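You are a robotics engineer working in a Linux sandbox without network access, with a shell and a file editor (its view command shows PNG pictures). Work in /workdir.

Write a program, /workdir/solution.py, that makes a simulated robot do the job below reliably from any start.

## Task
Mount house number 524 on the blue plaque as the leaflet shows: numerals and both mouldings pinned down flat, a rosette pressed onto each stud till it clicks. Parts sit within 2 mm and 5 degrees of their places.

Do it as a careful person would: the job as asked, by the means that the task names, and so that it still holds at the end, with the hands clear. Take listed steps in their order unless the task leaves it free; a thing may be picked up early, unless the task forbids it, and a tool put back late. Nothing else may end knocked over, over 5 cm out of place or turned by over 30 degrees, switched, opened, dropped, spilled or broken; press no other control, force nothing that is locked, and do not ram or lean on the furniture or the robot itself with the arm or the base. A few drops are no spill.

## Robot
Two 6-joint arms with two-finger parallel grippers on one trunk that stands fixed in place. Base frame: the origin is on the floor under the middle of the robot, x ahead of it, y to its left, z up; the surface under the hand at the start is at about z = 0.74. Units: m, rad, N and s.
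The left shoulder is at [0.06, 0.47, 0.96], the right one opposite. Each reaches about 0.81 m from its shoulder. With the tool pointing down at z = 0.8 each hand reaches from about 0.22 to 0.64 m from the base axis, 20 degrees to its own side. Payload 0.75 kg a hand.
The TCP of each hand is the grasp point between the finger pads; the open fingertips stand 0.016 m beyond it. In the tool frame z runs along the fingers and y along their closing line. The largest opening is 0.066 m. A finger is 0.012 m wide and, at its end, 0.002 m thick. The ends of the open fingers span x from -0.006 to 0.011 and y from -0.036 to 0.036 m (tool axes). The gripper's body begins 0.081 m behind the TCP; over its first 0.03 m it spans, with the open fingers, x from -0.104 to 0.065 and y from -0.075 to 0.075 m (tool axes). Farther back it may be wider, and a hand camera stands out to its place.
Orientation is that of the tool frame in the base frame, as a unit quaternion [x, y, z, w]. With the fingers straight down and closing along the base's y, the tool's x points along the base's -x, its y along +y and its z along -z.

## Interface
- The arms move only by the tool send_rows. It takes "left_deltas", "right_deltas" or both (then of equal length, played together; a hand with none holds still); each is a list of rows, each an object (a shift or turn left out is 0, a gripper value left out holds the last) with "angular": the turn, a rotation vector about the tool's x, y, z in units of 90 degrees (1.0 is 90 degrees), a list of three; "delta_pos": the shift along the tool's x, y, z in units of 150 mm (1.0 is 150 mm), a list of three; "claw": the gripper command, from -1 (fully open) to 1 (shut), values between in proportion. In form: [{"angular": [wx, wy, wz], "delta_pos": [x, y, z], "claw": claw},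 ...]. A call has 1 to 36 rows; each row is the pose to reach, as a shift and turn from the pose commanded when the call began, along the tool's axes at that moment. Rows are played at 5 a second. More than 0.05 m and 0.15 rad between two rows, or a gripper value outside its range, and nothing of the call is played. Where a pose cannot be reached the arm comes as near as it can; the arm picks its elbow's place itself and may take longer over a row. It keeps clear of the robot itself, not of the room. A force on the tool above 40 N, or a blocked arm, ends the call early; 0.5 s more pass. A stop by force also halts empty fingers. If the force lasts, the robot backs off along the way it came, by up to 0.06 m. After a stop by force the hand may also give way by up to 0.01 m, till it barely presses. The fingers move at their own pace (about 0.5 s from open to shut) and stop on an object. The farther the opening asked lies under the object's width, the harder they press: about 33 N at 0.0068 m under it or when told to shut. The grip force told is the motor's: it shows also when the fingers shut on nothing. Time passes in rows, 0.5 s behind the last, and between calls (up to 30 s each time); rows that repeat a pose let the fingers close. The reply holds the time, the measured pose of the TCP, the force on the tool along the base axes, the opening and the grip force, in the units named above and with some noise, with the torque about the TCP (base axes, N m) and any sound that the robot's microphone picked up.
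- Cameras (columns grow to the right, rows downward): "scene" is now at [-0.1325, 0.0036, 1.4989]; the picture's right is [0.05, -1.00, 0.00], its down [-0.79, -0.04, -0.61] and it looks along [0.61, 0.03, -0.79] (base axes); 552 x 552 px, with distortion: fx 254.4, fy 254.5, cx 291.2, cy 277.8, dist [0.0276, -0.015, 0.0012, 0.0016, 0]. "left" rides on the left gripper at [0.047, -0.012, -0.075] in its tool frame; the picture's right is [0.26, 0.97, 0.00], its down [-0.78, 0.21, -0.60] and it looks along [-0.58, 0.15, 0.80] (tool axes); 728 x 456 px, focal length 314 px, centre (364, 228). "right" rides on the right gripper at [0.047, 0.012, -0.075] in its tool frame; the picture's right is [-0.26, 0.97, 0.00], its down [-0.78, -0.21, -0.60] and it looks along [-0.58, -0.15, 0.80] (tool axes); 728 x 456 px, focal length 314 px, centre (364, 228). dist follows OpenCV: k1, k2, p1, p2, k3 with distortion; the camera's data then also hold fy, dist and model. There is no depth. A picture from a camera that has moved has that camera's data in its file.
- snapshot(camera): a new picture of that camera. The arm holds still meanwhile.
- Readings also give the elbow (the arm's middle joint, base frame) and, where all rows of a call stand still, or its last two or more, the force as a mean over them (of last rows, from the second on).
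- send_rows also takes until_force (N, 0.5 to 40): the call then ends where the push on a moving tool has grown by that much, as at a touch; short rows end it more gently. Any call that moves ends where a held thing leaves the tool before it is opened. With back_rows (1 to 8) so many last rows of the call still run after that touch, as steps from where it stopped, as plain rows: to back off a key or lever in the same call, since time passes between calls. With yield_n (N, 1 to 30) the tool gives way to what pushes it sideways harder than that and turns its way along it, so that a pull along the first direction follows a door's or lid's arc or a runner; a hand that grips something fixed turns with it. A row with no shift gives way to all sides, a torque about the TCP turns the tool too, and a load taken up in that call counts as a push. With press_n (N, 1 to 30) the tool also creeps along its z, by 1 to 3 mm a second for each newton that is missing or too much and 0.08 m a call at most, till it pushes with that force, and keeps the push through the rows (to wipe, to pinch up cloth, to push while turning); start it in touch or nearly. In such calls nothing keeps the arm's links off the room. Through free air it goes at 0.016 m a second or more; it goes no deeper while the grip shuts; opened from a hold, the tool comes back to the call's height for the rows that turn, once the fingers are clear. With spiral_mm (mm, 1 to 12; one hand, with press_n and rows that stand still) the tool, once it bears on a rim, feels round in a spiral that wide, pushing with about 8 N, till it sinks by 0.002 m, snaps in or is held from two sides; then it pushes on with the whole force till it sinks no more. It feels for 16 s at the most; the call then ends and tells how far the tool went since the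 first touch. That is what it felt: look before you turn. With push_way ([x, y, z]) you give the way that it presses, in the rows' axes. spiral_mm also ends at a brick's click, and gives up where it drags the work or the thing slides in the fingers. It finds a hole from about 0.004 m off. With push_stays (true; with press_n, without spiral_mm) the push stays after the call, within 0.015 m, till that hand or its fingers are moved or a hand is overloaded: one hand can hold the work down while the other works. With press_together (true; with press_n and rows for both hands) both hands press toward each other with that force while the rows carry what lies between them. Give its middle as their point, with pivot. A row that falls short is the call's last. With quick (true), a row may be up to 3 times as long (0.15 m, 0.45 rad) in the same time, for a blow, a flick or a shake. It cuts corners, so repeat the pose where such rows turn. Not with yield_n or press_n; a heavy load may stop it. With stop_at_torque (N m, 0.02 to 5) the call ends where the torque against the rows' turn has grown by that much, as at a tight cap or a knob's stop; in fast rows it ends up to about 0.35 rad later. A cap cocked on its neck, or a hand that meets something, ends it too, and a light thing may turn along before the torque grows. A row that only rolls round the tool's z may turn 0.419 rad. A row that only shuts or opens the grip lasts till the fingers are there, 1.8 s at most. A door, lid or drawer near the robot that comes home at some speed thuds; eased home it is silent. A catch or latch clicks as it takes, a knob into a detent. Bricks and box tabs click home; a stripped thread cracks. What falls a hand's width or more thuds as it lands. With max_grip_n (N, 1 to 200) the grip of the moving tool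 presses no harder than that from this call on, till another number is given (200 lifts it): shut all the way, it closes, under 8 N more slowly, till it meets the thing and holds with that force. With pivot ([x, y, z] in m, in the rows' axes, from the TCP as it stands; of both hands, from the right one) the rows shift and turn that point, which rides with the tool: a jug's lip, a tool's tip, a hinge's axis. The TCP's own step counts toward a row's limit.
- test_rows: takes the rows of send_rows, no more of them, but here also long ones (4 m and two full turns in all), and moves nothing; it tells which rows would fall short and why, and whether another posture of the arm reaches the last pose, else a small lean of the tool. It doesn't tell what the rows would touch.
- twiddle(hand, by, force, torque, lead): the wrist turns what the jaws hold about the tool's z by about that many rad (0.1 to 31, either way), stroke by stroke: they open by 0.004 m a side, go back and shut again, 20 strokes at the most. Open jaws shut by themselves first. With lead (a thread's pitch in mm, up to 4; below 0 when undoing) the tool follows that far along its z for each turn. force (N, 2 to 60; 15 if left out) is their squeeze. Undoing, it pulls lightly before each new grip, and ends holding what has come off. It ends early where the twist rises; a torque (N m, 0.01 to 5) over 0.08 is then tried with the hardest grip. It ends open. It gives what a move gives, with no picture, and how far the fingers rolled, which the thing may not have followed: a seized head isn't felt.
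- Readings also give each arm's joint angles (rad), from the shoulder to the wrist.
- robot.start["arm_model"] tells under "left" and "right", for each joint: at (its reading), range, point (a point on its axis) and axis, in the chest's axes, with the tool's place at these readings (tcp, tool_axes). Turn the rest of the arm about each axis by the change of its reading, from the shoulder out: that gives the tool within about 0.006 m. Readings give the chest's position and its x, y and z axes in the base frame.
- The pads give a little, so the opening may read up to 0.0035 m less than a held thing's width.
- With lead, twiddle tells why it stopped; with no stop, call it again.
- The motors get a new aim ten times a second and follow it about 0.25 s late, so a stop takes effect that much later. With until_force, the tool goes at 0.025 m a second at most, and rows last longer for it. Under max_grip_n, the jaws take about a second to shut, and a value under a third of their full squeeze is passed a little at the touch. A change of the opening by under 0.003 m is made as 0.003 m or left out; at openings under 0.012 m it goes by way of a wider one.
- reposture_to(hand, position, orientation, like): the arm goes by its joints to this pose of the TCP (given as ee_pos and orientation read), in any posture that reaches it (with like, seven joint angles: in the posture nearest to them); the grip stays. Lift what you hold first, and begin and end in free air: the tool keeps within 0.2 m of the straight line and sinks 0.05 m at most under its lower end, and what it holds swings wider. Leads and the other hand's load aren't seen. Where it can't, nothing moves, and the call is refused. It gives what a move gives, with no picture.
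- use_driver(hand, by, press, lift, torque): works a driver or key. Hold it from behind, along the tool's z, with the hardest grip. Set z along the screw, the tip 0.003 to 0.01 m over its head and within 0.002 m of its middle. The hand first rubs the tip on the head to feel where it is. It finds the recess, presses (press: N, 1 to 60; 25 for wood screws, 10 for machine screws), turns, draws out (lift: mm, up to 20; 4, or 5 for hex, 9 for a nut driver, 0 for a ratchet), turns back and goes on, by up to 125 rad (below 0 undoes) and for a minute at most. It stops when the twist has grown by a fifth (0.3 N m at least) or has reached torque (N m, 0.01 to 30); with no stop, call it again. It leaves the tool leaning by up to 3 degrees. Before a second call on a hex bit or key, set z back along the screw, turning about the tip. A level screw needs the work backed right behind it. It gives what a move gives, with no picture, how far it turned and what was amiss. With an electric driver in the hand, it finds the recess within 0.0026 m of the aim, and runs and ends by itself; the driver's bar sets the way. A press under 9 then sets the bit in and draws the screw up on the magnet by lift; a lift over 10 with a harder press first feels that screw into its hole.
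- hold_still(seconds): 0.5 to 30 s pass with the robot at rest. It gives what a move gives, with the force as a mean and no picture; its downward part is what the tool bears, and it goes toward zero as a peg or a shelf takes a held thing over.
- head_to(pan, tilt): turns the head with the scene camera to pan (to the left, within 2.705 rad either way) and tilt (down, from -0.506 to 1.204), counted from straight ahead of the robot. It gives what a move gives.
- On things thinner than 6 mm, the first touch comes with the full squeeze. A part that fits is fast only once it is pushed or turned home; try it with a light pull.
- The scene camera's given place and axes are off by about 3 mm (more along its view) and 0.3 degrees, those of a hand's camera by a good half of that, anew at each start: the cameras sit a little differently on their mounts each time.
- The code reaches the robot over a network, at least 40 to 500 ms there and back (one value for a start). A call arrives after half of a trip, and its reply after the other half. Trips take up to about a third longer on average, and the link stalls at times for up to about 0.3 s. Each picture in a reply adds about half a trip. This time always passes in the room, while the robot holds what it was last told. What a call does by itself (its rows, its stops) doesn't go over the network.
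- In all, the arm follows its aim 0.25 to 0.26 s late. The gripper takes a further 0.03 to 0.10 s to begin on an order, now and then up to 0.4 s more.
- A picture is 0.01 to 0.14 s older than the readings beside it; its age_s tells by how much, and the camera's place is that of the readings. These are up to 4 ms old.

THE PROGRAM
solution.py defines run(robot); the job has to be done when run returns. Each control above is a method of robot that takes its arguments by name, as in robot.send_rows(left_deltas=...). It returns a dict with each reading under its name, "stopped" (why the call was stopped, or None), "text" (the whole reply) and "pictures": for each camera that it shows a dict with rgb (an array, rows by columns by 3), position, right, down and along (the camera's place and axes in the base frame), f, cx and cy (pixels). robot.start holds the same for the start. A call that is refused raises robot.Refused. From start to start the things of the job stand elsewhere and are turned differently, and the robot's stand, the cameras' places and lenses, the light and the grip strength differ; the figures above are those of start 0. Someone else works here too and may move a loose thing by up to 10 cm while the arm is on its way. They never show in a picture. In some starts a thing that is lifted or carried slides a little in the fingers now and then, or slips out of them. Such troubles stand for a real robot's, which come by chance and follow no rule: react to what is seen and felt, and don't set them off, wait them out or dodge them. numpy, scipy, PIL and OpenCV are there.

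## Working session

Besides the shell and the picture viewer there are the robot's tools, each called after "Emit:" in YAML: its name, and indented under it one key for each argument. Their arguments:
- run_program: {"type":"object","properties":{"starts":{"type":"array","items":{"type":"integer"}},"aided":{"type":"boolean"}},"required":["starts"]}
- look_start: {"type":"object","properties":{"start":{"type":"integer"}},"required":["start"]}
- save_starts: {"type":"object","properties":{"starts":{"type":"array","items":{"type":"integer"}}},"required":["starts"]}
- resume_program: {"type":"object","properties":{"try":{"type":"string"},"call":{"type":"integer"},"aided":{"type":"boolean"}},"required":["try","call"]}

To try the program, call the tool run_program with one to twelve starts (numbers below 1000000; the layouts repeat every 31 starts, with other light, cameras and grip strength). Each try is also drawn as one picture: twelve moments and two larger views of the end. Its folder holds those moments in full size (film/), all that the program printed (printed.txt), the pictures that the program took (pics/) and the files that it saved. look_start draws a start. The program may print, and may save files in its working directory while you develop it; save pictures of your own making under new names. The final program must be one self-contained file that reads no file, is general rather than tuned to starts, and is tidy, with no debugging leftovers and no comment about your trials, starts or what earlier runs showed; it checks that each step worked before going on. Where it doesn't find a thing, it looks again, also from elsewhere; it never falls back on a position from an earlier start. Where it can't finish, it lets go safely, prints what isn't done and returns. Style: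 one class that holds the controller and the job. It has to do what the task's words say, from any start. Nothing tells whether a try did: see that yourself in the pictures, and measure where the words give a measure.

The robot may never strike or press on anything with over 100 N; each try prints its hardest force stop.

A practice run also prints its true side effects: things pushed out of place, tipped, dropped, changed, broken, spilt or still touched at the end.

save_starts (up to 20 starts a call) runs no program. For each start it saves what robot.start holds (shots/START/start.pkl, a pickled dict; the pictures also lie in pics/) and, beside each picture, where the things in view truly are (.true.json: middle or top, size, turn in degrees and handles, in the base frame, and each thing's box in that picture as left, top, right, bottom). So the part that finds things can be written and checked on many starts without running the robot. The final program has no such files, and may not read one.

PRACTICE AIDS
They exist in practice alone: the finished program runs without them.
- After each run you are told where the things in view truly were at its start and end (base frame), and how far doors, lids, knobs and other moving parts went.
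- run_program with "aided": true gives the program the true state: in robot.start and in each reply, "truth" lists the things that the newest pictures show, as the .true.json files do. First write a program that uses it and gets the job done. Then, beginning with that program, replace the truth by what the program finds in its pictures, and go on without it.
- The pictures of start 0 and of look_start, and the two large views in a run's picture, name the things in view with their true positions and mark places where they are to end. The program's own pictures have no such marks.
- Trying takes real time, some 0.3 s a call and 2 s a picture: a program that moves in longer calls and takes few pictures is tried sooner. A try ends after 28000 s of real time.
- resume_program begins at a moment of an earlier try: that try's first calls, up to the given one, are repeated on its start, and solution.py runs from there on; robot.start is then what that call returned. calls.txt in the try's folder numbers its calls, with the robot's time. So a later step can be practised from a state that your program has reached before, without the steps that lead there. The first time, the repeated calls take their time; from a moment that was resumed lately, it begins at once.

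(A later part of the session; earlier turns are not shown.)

```bash
cd /workdir; cat src/a_head.py src/b_arm.py
```

```text
"""Mounts house number 524 on the blue plaque: three numerals, two mouldings, four rosettes.

The arms read their own pose only roughly, so every reach ends on what the hand's camera sees. The plaque, whose
shape is known, also serves to learn each arm's errors. Where a place on it is out of easy reach, the plaque is first
drawn nearer by one of its studs.
"""
from types import SimpleNamespace

import cv2
import numpy as np
from scipy import fft, ndimage
from scipy.spatial.transform import Rotation

MM = 1e-3
DEG = np.pi / 180


def pose(position=(0, 0, 0), turn=(0, 0, 0)):
    """Rigid pose from a position and a rotation vector or matrix."""
    out = np.eye(4)
    turn = np.array(turn, float)
    out[:3, :3] = turn if turn.ndim == 2 else cv2.Rodrigues(turn)[0]
    out[:3, 3] = position
    return out


def flat(x, y, z, yaw):
    """Level pose, or an array of them."""
    x, y, z, yaw = np.broadcast_arrays(x, y, z, yaw)
    out = np.tile(np.eye(4), x.shape + (1, 1))
    out[..., 0, 0] = out[..., 1, 1] = np.cos(yaw)
    out[..., 1, 0], out[..., 0, 1] = np.sin(yaw), -np.sin(yaw)
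    out[..., :3, 3] = np.stack([x, y, z], -1)
    return out


def inverse(frame):
    return np.linalg.inv(frame)


def twist(frame):
    """Position and rotation vector of a pose, as six numbers."""
    return np.r_[frame[:3, 3], Rotation.from_matrix(frame[:3, :3]).as_rotvec()]


def adjoint(frame):
    """Turns a small motion given in a frame into the same motion given in its parent."""
    out = np.zeros((6, 6))
    out[:3, :3] = out[3:, 3:] = frame[:3, :3]
    out[:3, 3:] = np.cross(frame[:3, 3], frame[:3, :3].T).T
    return out


def doubt(millimetres, degrees, frame=np.eye(4)):
    """Covariance of a pose whose shifts and turns are unsure by so much along the axes of a frame."""
    sizes = np.r_[np.ones(3) * millimetres * MM, np.ones(3) * degrees * DEG]
    return adjoint(frame) @ np.diag(sizes ** 2) @ adjoint(frame).T


def nudged(frame, step):
    return frame @ pose(step[:3], step[3:])


def raised(frame, height):
    return pose((0, 0, height)) @ frame


def heading(frame):
    return np.arctan2(frame[..., 1, 0], frame[..., 0, 0])


def carry(frame, points):
    """Points given in a frame, or in each of an array of frames, as its parent sees them."""
    if np.ndim(points) == 1:
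        return frame[..., :3, :3] @ points + frame[..., :3, 3]
    return points @ np.swapaxes(frame[..., :3, :3], -1, -2) + frame[..., None, :3, 3]


def unit(vectors):
    return vectors / np.maximum(np.linalg.norm(vectors, axis=-1, keepdims=True), 1e-12)


def at_height(points, z):
    return np.c_[points, np.full(len(points), z)]


def wrap(angle):
    return (angle + np.pi) % (2 * np.pi) - np.pi


def circle(radius):
    angles = np.arange(0, 360, 15) * DEG
    return radius * np.c_[np.cos(angles), np.sin(angles)]


def rectangle(half_length, half_width):
    return np.array([(-1, -1), (1, -1), (1, 1), (-1, 1)]) * (half_length, half_width)


def lathed(*profile):
    """Points on a round body with the given radii and heights in millimetres."""
    return np.vstack([at_height(circle(radius), z) for radius, z in profile]) * MM


def whiteness(rgb):
    return np.log(rgb.min(-1) + 12)


def darkness(rgb):
    return -np.log(rgb.max(-1) + 12)


def goldness(rgb):
    return np.log((rgb[..., 0] + 12) / (rgb[..., 2] + 12))


def blueness(rgb):
    return -goldness(rgb)


def deep_blue(rgb):
    """Blueness that is blind to the other colours and closes over mounted parts."""
    return ndimage.grey_closing(np.clip(blueness(rgb), 0, 0.45), 7)


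def lustre(rgb):
    """Goldness that is the same for all shades of the metal and does not fade in a highlight."""
    return np.minimum(goldness(rgb) + 0.6 * np.clip((rgb[..., 0] - 238) / 15, 0, 1), 0.95)


def deep_gold(rgb):
    """Goldness that is blind to wood against the table."""
    return np.clip(goldness(rgb), 0.6, 1.1)


def steeliness(rgb):
    """How much the greys along lines stand out from the colour at each line's outer end."""
    return np.linalg.norm(np.log((rgb + 12) / (rgb[:, -1:] + 12)), axis=-1) * np.clip(2.5 - 10 * np.abs(goldness(rgb)), 0, 1)


def shape(cue, outline=None, thick=0.0, solid=None, lines=None, spacing=1.5 * MM, blur=1.0, border=5 * MM, colour=None):
    """A thing as the cameras see it: an outline with a thickness, a convex solid or some straight edges.

    The cue falls across its edges; it is searched for by its colour.
    """
    return SimpleNamespace(cue=cue, colour=colour or cue, outline=outline, thick=thick, solid=solid, lines=lines,
                           spacing=spacing, blur=blur, border=border)


# The robot. Points of the hand are in the tool's frame.
JOINTS = [0, 1, 3, 4, 5, 6]
STIFFNESS = np.array([45, 160, 170, 115, 115, 115])
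PLAY = np.array([1.0, 15.3, 7.0, 1.5, 3.8, 2.2]) * 1e-3
SLIGHT = np.array([0.4, 0.6, 0.8, 2.0, 1.5, 2.0]) * 1e-3
FULL_OPEN = 0.066
TIP = np.array([2.3, 0, 16.5]) * MM
WRIST = np.array([0, 0, -0.2])
PALM = at_height(rectangle(0.085, 0.075) - (0.02, 0), -0.081)
BLADE = np.array([(7.5, 0.5, 17.5), (8, 2.5, 17.5), (-2.2, 0.5, 17.6), (-2.2, 2, 17.6), (-30, 8, -60), (-30, 27, -60),
                  (13.8, 17.2, -14), (16, 27, -40), (19, 6, -38), (18, 8, -60)]) * MM
BLADE_EDGES = np.array([[(12.72, 14.36, -8), (8.25, 2.83, 16)], [(6, 0.49, 17.47), (-1.49, 0.49, 17.61)],
                        [(-4.07, 0.98, 12), (-17.32, 4.6, -25)]]) * MM
KNUCKLE = np.array([(x, y, z) for x, z in ((14, -37), (21, -39), (25.5, -44), (25, -51), (19, -58), (15, -66), (0, -66))
                    for y in (6, 27)]) * MM
FINGER_BALLS = np.array([(2.5, 2, 14, 5.5), (1.5, 4, 6, 7.5), (0.5, 7, -4, 9.5), (-0.5, 10, -16, 14), (-2, 14, -32, 19), (-5, 17, -55, 25)]) * MM
PALM_BALLS = np.array([(x, y, -115, 50) for x in (-65, -20, 25) for y in (-35, 35)] + [(47, 0, -80, 35), (0, 0, -190, 60)]) * MM
STAND_OFF = 0.07
FINGERS_DOWN = pose(turn=np.diag([-1.0, 1, -1]))


def pointing(point, yaw, lean=0.0):
    """Tool pose with the fingertips at a point, closing across the yaw and leaning along it."""
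    return flat(*point, yaw) @ pose(turn=(0, -lean, 0)) @ FINGERS_DOWN @ pose(-TIP)


# The table, and the plaque in its own frame: x to the right along its face, y up towards the hanger.
TABLE = 0.74
TABLE_FREE = (0.2, 0.73)
TRAY_FLOOR = TABLE + 4 * MM
CRUISE = TABLE + 0.07
FACE = TABLE + 18.9 * MM
BOARD = np.array([(s * (189.6 - 25.9 * (i % 2)), s * 21.8 * (i - 3)) for s in (1, -1) for i in range(7)]) * MM
HANGER = np.array([0, 77, -17]) * MM
RIM = at_height(np.vstack([BOARD, [(0, 0.09)], [(x, y) for x in np.linspace(-0.16, 0.16, 11) for y in (-0.066, 0.066)]]), 0)
RINGS = at_height(np.array([(-100, 51), (100, 51), (-100, -51), (100, -51), (-66, 29.85), (-66, -26),
                            (4, 29.7), (4, -26), (70.6, 29.85), (76.1, -26)]), 0.4) * MM
STUDS = at_height(rectangle(140, 46), 0) * MM
STUD_WIDTH = 8.4 * MM
DRAG_RADIUS = 0.175
PLAQUE = shape(blueness, BOARD, 18.4 * MM, spacing=4 * MM, blur=2.0, border=20 * MM, colour=deep_blue)
STUD = shape(goldness, solid=lathed((3.15, 5.5), (4.4, 3.3)), blur=2.0)
TRAYS = {"left": shape(goldness, rectangle(0.115, 0.12), border=25 * MM),
         "right": shape(goldness, rectangle(0.115, 0.14), border=25 * MM)}


# The parts. Each has its origin in the middle of its top. Their sides mirror what is round them, so a part may
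# show with or without them: that is its other shape. Marks on its underside tell how a fallen part lies.
THICK = 10 * MM
LEANS = np.array([-24, -16, -8, 0, 8, 16, 24, 32, 40]) * DEG


def grips(width, middle, depth, yaws, side=(0, 0, 0), leans=LEANS):
    """Tool poses in a part's frame, each with the part's width, that close on it from one side.

    The fingertips go so deep beyond a middle; leaning ones do so with their lower corner.
    """
    slants = [pointing(np.array([2 * np.sin(lean), 0, 4.8 * abs(np.sin(lean)) - depth]) * MM, 0, lean) for lean in leans]
    return [(flat(*np.multiply(middle, MM), yaw * DEG) @ pose(turn=np.multiply(side, DEG)) @ slant, width * MM)
            for yaw in yaws for slant in slants]


def make_part(usual_grips, other_grips, **traits):
    tools, widths = (np.array(column) for column in zip(*usual_grips, *other_grips))
    return SimpleNamespace(grips=tools, widths=widths, usual=np.arange(len(tools)) < len(usual_grips),
                           from_above=tools[:, 2, 2] < -0.7, **traits)


def numeral(waists, pins, corners):
    """A numeral from the widths and middles of two places to grip it, its pins and its outline."""
    outline = np.reshape(corners, (-1, 2)) * MM
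    across = [grips(width, (x, y, -5), 3.2, (-90, 90), (0, side, 0)) for side in (0, 180) for width, x, y in waists]
    by_faces = [grips(9.6, (0, waists[0][2], -5), -13, (-90, 90), (side, 0, 0)) for side in (-90, 90)]
    return make_part(
        across[0], sum(across[1:] + by_faces, []), hand="left", margins=(20 * MM, 20 * MM),
        shape=shape(whiteness, outline), other_shape=shape(whiteness, outline, THICK), marks=[],
        body=np.vstack([at_height(outline, z) for z in (0, -THICK)]), pins=at_height(np.array(pins), -20) * MM,
        turns=np.zeros(1), rest=TABLE + 24.5 * MM, attitudes=[(0, 0, 0)],
        loose=((3, 1.5, 3), (1.5, 5, 2.5)), rocking=(3, 2, 1), entry=10 * MM, snaps=False)


FIVE = numeral([(46, 0, -12), (38.5, 0, 26)], [(4, 29.85), (4, -26)], [
    (-21.2, -3.4), (-8.5, -5.6), (-6.4, -2.7), (-3.7, -1), (0.8, -0.6), (4.2, -2), (6.5, -4.9), (7.7, -9.1),
    (7.4, -13.7), (5.9, -17.3), (3.2, -19.7), (-0.3, -20.6), (-4.1, -20), (-6.9, -18.2), (-8.8, -15.1), (-9.5, -11.2),
    (-23.7, -11.2), (-22.8, -18.7), (-19.8, -25.3), (-14.4, -30.5), (-7.4, -33.3), (1.4, -34.1), (8.2, -33.2),
    (14.7, -30), (19.7, -24.7), (22.7, -18.4), (23.7, -11.2), (23, -3.4), (20.6, 2.9), (16.3, 8.1), (10.7, 11.1),
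    (4.7, 12), (-0.5, 11.4), (-4.8, 9.6), (-7.4, 7.6), (-6.7, 17.4), (19.5, 17.5), (19.5, 34), (-18.8, 34.1)])
TWO = numeral([(46, 0, 12), (46, 0, -26)], [(4, 29.7), (4, -26)], [
    (23.6, -34.2), (23.6, -17.6), (-1.2, -17.6), (4, -13.4), (9.8, -8.7), (15.9, -3.1), (19.6, 1.7), (22.2, 7.1),
    (23.1, 13.7), (22.3, 20.3), (19.3, 26.5), (14.2, 31), (7.9, 33.5), (1.2, 34.2), (-6.2, 33.6), (-12.8, 31.3),
    (-18, 27.4), (-21.7, 21.6), (-23.3, 15.3), (-23.4, 9.1), (-8.5, 9.2), (-8.4, 13.5), (-7, 17), (-4.6, 19.4),
    (-0.9, 20.3), (2.9, 19.7), (5.3, 17.6), (6.7, 14.3), (5.9, 10.1), (3.3, 6.5), (-2.3, 0.8), (-9.6, -6), (-16.6, -13),
    (-20.4, -18), (-22.6, -22.4), (-23.5, -27.1), (-23.6, -34.2)])
FOUR = numeral([(46, 0, -12.8), (30, 0.9, 21)], [(0.6, 29.85), (6.1, -26)], [
    (-11.7, 23.7), (-15.1, 13.5), (-19, 3.5), (-23.6, -5.9), (-23.5, -20.4), (1.8, -20.4), (1.8, -34.1), (16.3, -34.1),
    (16.3, -20.5), (23.6, -20.4), (23.5, -6.1), (16.3, -6), (16.3, 27.6), (9.8, 27.6), (8.1, 22), (5.2, 14.8),
    (1.8, 7.7), (1.7, -5.9), (-12.9, -6), (-6.3, 4), (-1.4, 13), (2.3, 21.2), (4.7, 27.9), (6.1, 34.1), (-9, 34)])
BAR = np.array([(x, side * y, z) for x in np.linspace(-115, 115, 11) for side in (1, -1)
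                for y, z in ((4.3, 0), (5.35, -0.45), (5.8, -1.5), (5.8, -10))]) * MM
MOULDING = make_part(
    grips(11.2, (0, 0, -5), 3.2, (0, 180)),
    sum((grips(9.6 if side % 180 else 11.2, (x, 0, -5), 3.2, (0, 180), (side, 0, 0))
         for side in (0, 90, 180, 270) for x in (-40, 0, 40) if side or x), []),
    hand="right", margins=(25 * MM, 9 * MM),
    shape=shape(lustre, rectangle(0.115, 0.006), solid=BAR, blur=2.0, border=8 * MM, colour=deep_gold),
    other_shape=shape(lustre, solid=BAR[BAR[:, 2] > -2 * MM], blur=2.0),
    marks=[shape(steeliness, solid=lathed((2, -10), (2, -20)) + (x, 0, 0), spacing=1 * MM) for x in (-0.1, 0.1)],
    body=BAR, pins=np.array([(-100, 0, -20), (100, 0, -20)]) * MM, turns=np.array([0, np.pi]), rest=TABLE + 24.5 * MM,
    attitudes=[(roll, 0, 0) for roll in (0, 90, 180, 270)],
    loose=((0.6, 0.5, 1), (0.3, 2, 0.4)), rocking=(0.3, 2, 1), entry=10 * MM, snaps=False)
CAP = lathed((9.9, -12), (9.9, -3.4), (8, -1.06), (4, -0.4), (0.1, 0))
ROSETTE = make_part(
    grips(19, (0, 0, -7), 4, range(0, 360, 30), leans=LEANS[3:]),
    sum((grips(19, (0, 0, -7), 4, range(0, 360, 30), (0, side, 0), LEANS[3:]) for side in (90, 180, 270)), []),
    hand="right", margins=(25 * MM, 15 * MM),
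    shape=shape(goldness, circle(0.0105), solid=CAP, spacing=1 * MM, blur=1.5, colour=deep_gold), other_shape=None,
    marks=[shape(darkness, solid=lathed((4.9, -12)), spacing=1 * MM)],
    body=CAP, pins=np.array([(0, 0, -12)]) * MM, turns=np.arange(0, 360, 30) * DEG, rest=TABLE + 16 * MM,
    attitudes=[(0, 0, 0), (180, 0, 0)] + list(at_height(circle(90)[::2], 0)),
    loose=((2, 0.7, 2), (0.5, 3, 0.5)), rocking=(0.5, 0.5, 1), entry=5.5 * MM, snaps=True)

# The leaflet's steps, in its order: name, part, and its place on the plaque in millimetres.
STEPS = [("numeral 5", FIVE, (-70, 0, 10.9)), ("numeral 2", TWO, (0, 0, 10.9)), ("numeral 4", FOUR, (70, 0, 10.9)),
         ("upper moulding", MOULDING, (0, 51, 10.9)), ("lower moulding", MOULDING, (0, -51, 10.9)),
         ("upper left rosette", ROSETTE, (-140, 46, 12)), ("upper right rosette", ROSETTE, (140, 46, 12)),
         ("lower left rosette", ROSETTE, (-140, -46, 12)), ("lower right rosette", ROSETTE, (140, -46, 12))]
FEELERS = np.array([(0, 0), (0, 0), (0, 0), (1.5, 0), (-1.5, 0), (0, 1.5), (0, -1.5), (3, 0), (-3, 0)]) * MM


class Mounter:
    """The controller and the job. A check that fails raises RuntimeError, and the step is begun anew."""

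    def __init__(self, robot):
        self.robot = robot
        self.troubles = (RuntimeError, ValueError, cv2.error, robot.Refused)
        self.now = robot.start
        self.arms = {hand: self.describe_arm(hand) for hand in ("left", "right")}
        # Ten error terms for each arm, then the plaque's x, y and yaw, with their covariance.
        self.state = np.zeros(23)
        self.spread = np.diag(np.r_[[0.05] * 6, [0.03] * 4, [0.05] * 6, [0.03] * 4, 1, 1, 1] ** 2)
        self.steps = [SimpleNamespace(name=name, part=part, seat=pose(np.array(place) * MM), arm=self.arms[part.hand],
                                      done=False, found=None, last_seen=None, fallen=False, setbacks=0)
                      for name, part, place in STEPS]
        self.trays = {}
        self.missed_grips = []
        self.snapped = False

    # ------------------------------------------------------------------ kinematics

    def describe_arm(self, hand):
        model, chest, picture = self.now["arm_model"][hand], np.array(self.now["chest position"]), self.now["pictures"][hand]
        arm = SimpleNamespace(
            hand=hand, at=np.array(model["at"])[JOINTS], limits=np.array(model["range"])[JOINTS],
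            points=np.array(model["point"])[JOINTS] + chest, axes=unit(np.array(model["axis"])[JOINTS]),
            home=pose(model["tcp"] + chest, Rotation.from_matrix(np.array(model["tool_axes"]).T).as_matrix()),
            slot=slice(0, 10) if hand == "left" else slice(10, 20), play=PLAY.copy(), bias=np.zeros(6),
            first_picture=picture, load=None, parked=False, aloft=False, in_step=False, calibrated=False)
        arm.shoulder = arm.points[1]
        arm.command = arm.at.copy()
        arm.mount = arm.told_mount = inverse(self.read_tool(arm)) @ self.told_camera(picture)
        return arm

    def partner(self, arm):
        return self.arms["right" if arm.hand == "left" else "left"]

    @staticmethod
    def forward(arm, q):
        """Tool pose and Jacobian for joint angles."""
        frame, axes, points = np.eye(4), np.empty((6, 3)), np.empty((6, 3))
        for i in range(6):
            axes[i], points[i] = frame[:3, :3] @ arm.axes[i], carry(frame, arm.points[i])
            joint = pose(turn=arm.axes[i] * (q[i] - arm.at[i]))
            joint[:3, 3] = arm.points[i] - joint[:3, :3] @ arm.points[i]
            frame = frame @ joint
        frame = frame @ arm.home
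        return frame, np.vstack([np.cross(axes, frame[:3, 3] - points).T, axes.T])

    @staticmethod
    def pose_error(goal, frame):
        return np.r_[goal[:3, 3] - frame[:3, 3], twist(goal @ inverse(frame))[3:]]

    @staticmethod
    def rough_joints(arm, tools):
        """Joint angles for tool poses in closed form, with the elbow up and the wrist bent forwards."""
        wrist = carry(tools, WRIST) - arm.shoulder
        reach, azimuth = np.linalg.norm(wrist, axis=-1), np.arctan2(wrist[..., 1], wrist[..., 0])
        rise, fold = np.arcsin(wrist[..., 2] / reach), np.arccos(np.minimum(reach / 0.606, 1))
        dip = Rotation.from_rotvec(np.outer(fold - rise, (0, 1, 0))).as_matrix().reshape(*np.shape(rise), 3, 3)
        turn = np.swapaxes(flat(0, 0, 0, azimuth)[..., :3, :3] @ dip, -1, -2) @ tools[..., :3, :3]
        side = np.sign(arm.axes[0, 2])
        return np.stack([side * azimuth, 1.373 - rise - fold, 2 * fold + 0.198, side * np.arctan2(turn[..., 1, 2], -turn[..., 2, 2]),
                         np.arccos(np.clip(turn[..., 0, 2], -1, 1)), side * np.arctan2(turn[..., 0, 1], -turn[..., 0, 0])], -1)

    def solve(self, arm, goal, q):
        """Joint angles near q that put the tool at the goal, or None."""
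        q = np.array(q, float)
        for _ in range(40):
            frame, jacobian = self.forward(arm, q)
            error = self.pose_error(goal, frame)
            if np.abs(error).max() < 1e-6:
                return q
            step = np.linalg.solve(jacobian.T @ jacobian + 1e-6 * np.eye(6), jacobian.T @ error)
            q += step * min(1, 0.4 / np.abs(step).max())
        return None

    def bend(self, arm, q, state=None):
        """How far the true joint angles lie from the ones that are read: offsets, and sag under gravity."""
        terms = (self.state if state is None else state)[arm.slot]
        frame, jacobian = self.forward(arm, q)
        lever = jacobian[2] - 0.12 * np.cross(jacobian[3:].T, frame[:3, 2])[:, 2]
        return terms[:6] + np.r_[0, terms[6:], 0] * lever

    def true_tool(self, arm, q=None, state=None):
        q = self.joints(arm) if q is None else q
        return self.forward(arm, q + self.bend(arm, q, state))[0]

    def read_tool(self, arm):
        turn = Rotation.from_quat(self.now[arm.hand + "_orientation"]).as_matrix()
        return pose(self.now[arm.hand + "_ee_pos"], turn)

    def joints(self, arm):
        """The joint readings, sharpened by the finer reading of the tool's place."""
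        q = np.array(self.now[arm.hand + "_joint angles"])[JOINTS]
        frame, jacobian = self.forward(arm, q)
        weighted = jacobian.T / np.r_[[1e-4] * 3, [8e-4] * 3] ** 2
        miss = self.pose_error(self.read_tool(arm), frame)
        return q + np.linalg.solve(weighted @ jacobian + np.eye(6) / 6e-4 ** 2, weighted @ miss)

    def gap(self, arm):
        return self.now[arm.hand + "_finger_gap"]

    def push(self, arm):
        return self.now[arm.hand + "_contact_force"][2]

    @staticmethod
    def distance(arm, frames):
        """How far from an arm's shoulder poses lie over the table."""
        return np.linalg.norm(frames[..., :2, 3] - arm.shoulder[:2], axis=-1)

    def posture(self, arm, goal, near=None):
        """Joint readings at which the tool is truly at the goal, or None if that is out of reach."""
        if not 0.2 < np.linalg.norm(carry(goal, WRIST) - arm.shoulder) < 0.602:
            return None
        q = self.solve(arm, goal, self.rough_joints(arm, goal) if near is None else near + self.bend(arm, near))
        if q is None:
            return None
        q -= self.bend(arm, q - self.bend(arm, q))
        if near is None:
            q[5] = wrap(q[5])
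        inside = np.all(q > arm.limits[:, 0] + 0.03) and np.all(q < arm.limits[:, 1] - 0.03)
        return q if inside and q[2] > 0.15 else None

    @staticmethod
    def strain(arm, tools):
        """How awkward tool poses are for an arm: near 0 is easy, infinite is not to be tried."""
        wrist = carry(tools, WRIST) - arm.shoulder
        reach, ahead = np.linalg.norm(wrist, axis=-1), wrist[..., 0] + arm.shoulder[0]
        roll = np.abs(wrap(np.arctan2(wrist[..., 1], wrist[..., 0]) - heading(tools) + np.pi))
        lean = np.arccos(np.clip(-tools[..., 2, 2], -1, 1))
        palm = carry(tools, PALM)
        excess = ((reach - 0.55) / 0.035, (0.43 - reach) / 0.06, (0.26 - ahead) / 0.04, lean / 0.35, roll / 5,
                  (palm[..., 0].max(-1) - TABLE_FREE[1]) / 0.02)
        allowed = ((reach < 0.587) & (ahead > 0.2) & (roll < 2.75) & (tools[..., 0, 3] > TABLE_FREE[0] + 0.03)
                   & (palm[..., 2].min(-1) > TABLE + 0.035))
        return np.where(allowed, sum(np.maximum(each, 0) ** 2 for each in excess), np.inf)

    def strain_aloft(self, arm, tools):
        """The same for poses in free air, in which the tool may point any way."""
        wrist, (forearm_roll, bend, roll) = carry(tools, WRIST), np.abs(np.moveaxis(self.rough_joints(arm, tools)[..., 3:], -1, 0))
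        reach = np.linalg.norm(wrist - arm.shoulder, axis=-1)
        excess = ((reach - 0.52) / 0.03, (0.42 - reach) / 0.06, (0.28 - wrist[..., 0]) / 0.04,
                  (0.9 - bend) / 0.25, (bend - 1.6) / 0.25, forearm_roll / 1.3, roll / 2.5)
        allowed = ((reach < 0.57) & (wrist[..., 0] > 0.23) & (wrist[..., 1] * np.sign(arm.shoulder[1]) > 0.02) & (forearm_roll < 2.4)
                   & (roll < 2.7) & (carry(tools, PALM_BALLS[:, :3])[..., 2].min(-1) > TABLE + 0.12))
        return np.where(allowed, sum(np.maximum(each, 0) ** 2 for each in excess), np.inf)

    # ------------------------------------------------------------------ motion

    def droop(self, arm, q):
        """The middle of the band in which friction holds each joint, as reading less command."""
        return arm.bias - np.array([0, 0.041, 0.029, 0, 0, 0]) * self.forward(arm, q)[1][2]

    def rows_needed(self, arm, start, end):
        step = self.pose_error(self.forward(arm, end)[0], self.forward(arm, start)[0])
        return 1 + int(max(np.linalg.norm(step[:3]) / 0.04, np.linalg.norm(step[3:]) / 0.13))

    def send(self, arm, commands, opening=None):
        """Plays joint commands as rows, with more rows put in where a step is too long for one."""
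        arm.parked = False
        legs = zip([arm.command, *commands[:-1]], commands)
        commands = [q for start, end in legs for q in np.linspace(start, end, self.rows_needed(arm, start, end) + 1)[1:]]
        for first in range(0, len(commands), 26):
            origin, rows = inverse(self.forward(arm, arm.command)[0]), []
            for q in commands[first:first + 26]:
                step = twist(origin @ self.forward(arm, q)[0])
                rows.append({"delta_pos": (step[:3] / 0.15).tolist(), "angular": (step[3:] / (np.pi / 2)).tolist()})
                if opening is not None:
                    rows[-1]["claw"] = float(np.clip(1 - 2 * opening / FULL_OPEN, -1, 1))
            self.now = self.robot.send_rows(**{arm.hand + "_deltas": rows})
            arm.command = np.array(q)
            self.snapped |= any(line.startswith("heard") and "snap" in line for line in self.now["text"].splitlines())
            if self.now["stopped"] or "out of reach" in self.now["text"]:
                arm.command, arm.in_step = self.joints(arm), False
                raise RuntimeError(self.now["stopped"] or "a row was out of reach")

    def get_in_step(self, arm):
        """Gives the arm an absolute command, from which its rows can count again."""
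        q = self.joints(arm)
        arm.command, arm.in_step = q - self.droop(arm, q), True
        frame = self.forward(arm, arm.command)[0]
        self.now = self.robot.reposture_to(
            hand=arm.hand, position=frame[:3, 3].tolist(), orientation=Rotation.from_matrix(frame[:3, :3]).as_quat().tolist(),
            like=list(self.now[arm.hand + "_joint angles"]))

    def follow(self, arm, path, ease=False, learn=False, opening=None, force=0.0):
        """Leads the joints along a path, each command ahead by the joint's play, and learns that play from where they stop.

        With a force, the soft joints are also strained so that the tool bears straight down.
        """
        start = last = self.joints(arm)
        way, commands = np.zeros(6), []
        if ease:
            way = np.sign(path[-1] - start) * (np.abs(path[-1] - start) > SLIGHT)
            commands.append((arm.command + start - self.droop(arm, start) + way * arm.play) / 2)
        for q in path:
            going = np.abs(q - last) > SLIGHT
            way, last = np.where(going, np.sign(q - last), way), np.where(going, q, last)
            commands.append(q - self.droop(arm, q) + way * arm.play)
        strain = force * self.forward(arm, start)[1][2] / STIFFNESS
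        if force:
            commands.insert(0, (arm.command + commands[0] + strain) / 2)
        self.send(arm, np.array(commands + commands[-1:]) - strain, opening)
        if learn:
            miss = np.clip(path[-1] - self.joints(arm), -0.008, 0.008) * np.abs(way)
            arm.bias -= 0.15 * miss
            arm.play = np.maximum(arm.play + 0.06 * way * miss, 0)

    def route(self, arm, q, goal, stride):
        """Joint angles that take the wrist straight to a goal and turn the tool about the upright, so that a load stays level."""
        end = self.posture(arm, goal)
        if end is None:
            raise RuntimeError("out of reach")
        start = self.true_tool(arm, q)
        by_joints = np.sign(arm.axes[0, 2]) * ((end - q)[0] - (end - q)[5])
        swing = by_joints + wrap(heading(goal) - heading(start) - by_joints)
        rest = twist(inverse(start) @ flat(0, 0, 0, -swing) @ goal)[3:]
        wrist = carry(start, WRIST)
        shift = carry(goal, WRIST) - wrist
        length = max(np.linalg.norm(shift), np.linalg.norm(goal[:3, 3] - start[:3, 3]))
        count = int(np.ceil(max(length / stride, np.hypot(swing, np.linalg.norm(rest)) / 0.1, 1)))
        path = []
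        for share in np.arange(1, count + 1) / count:
            frame = flat(0, 0, 0, share * swing) @ start @ pose(turn=share * rest)
            frame[:3, 3] += wrist + share * shift - carry(frame, WRIST)
            frame[2, 3] = start[2, 3] + share * (goal[2, 3] - start[2, 3])
            path.append(self.posture(arm, frame, path[-1] if path else q))
            if path[-1] is None:
                count = int(np.ceil(max(np.abs(end - q).sum() / 0.08, count)))
                return list(np.linspace(q, end, count + 1)[1:])
        return path

    def move(self, arm, *goals, stride=0.025, **manner):
        """Takes the tool through true poses."""
        path = [self.joints(arm)]
        for goal in goals:
            path += self.route(arm, path[-1], goal, stride)
        self.follow(arm, path[1:], **manner)

    def creep(self, arm, goal, learn=True):
        """A short, slow move, which the sticky joints follow best."""
        self.move(arm, goal, stride=2.5 * MM, ease=True, learn=learn)

    def sink_to(self, arm, goal):
        """Where the tool has stuck above a pose, asks the joints for more than is missing."""
        if self.true_tool(arm)[2, 3] > goal[2, 3] + 1.5 * MM:
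            q = self.joints(arm)
            self.follow(arm, [q + 1.6 * (self.route(arm, q, goal, 1.0)[-1] - q)], ease=True)

    def relax(self, arm):
        """Takes the tension out of the arm where it stands."""
        self.follow(arm, [self.joints(arm)])

    def set_fingers(self, arm, opening):
        self.send(arm, [arm.command] * 4, opening)

    def tip_height(self, tool):
        return carry(tool, TIP)[2]

    def glide(self, arm, goal, stride=0.06, **manner):
        """Takes the tool to a true pose in free air, with each joint going its shortest way in steps of so many radians."""
        start, end = self.joints(arm), self.posture(arm, goal)
        if end is None:
            raise RuntimeError("out of reach")
        self.follow(arm, list(np.linspace(start, end, 2 + int(np.abs(end - start).max() / stride))[1:]), **manner)

    def rise(self, arm):
        """Lifts the hand straight up to cruising height, slowly at first. From beside the other hand, it backs away instead."""
        here = self.true_tool(arm)
        missing = CRUISE - self.tip_height(here)
        if arm.aloft:
            if np.linalg.norm((here - self.true_tool(self.partner(arm)))[:3, 3]) < 0.14:
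                self.glide(arm, here @ pose((0, 0, -STAND_OFF)), 0.02, ease=True)
            self.glide(arm, self.parking(arm))
            arm.aloft = False
        elif missing > 0.012:
            start = self.joints(arm)
            try:
                path = self.route(arm, start, raised(here, min(missing, 0.018)), 0.004)
                path += self.route(arm, path[-1], raised(here, missing), 0.015)
            except RuntimeError:
                path = list(np.linspace(start, start - [0, missing / 0.5, 0, 0, 0, 0], 8)[1:])
            self.follow(arm, path, ease=True)
        q = self.joints(arm)
        if not arm.in_step or np.any(np.abs(q - arm.command - self.droop(arm, q)) > arm.play + 0.025):
            self.get_in_step(arm)

    def travel(self, arm, goal):
        """Goes to a pose at cruising height or above, with the other arm out of the way."""
        self.park(self.partner(arm))
        self.fly(arm, goal)

    def fly(self, arm, goal):
        self.rise(arm)
        above = raised(goal, max(CRUISE - self.tip_height(goal), 0))
        self.move(arm, above, opening=None if arm.load else FULL_OPEN)
        if above[2, 3] > goal[2, 3] + 2 * MM:
            self.move(arm, goal, stride=0.006, ease=True, learn=True)

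    @staticmethod
    def parking(arm):
        return pointing((0.38, 1.15 * arm.shoulder[1], TABLE + (0.11 if arm.load else 0.17)), 0)

    def park(self, arm):
        if not arm.parked:
            self.fly(arm, self.parking(arm))
            arm.parked = True
```

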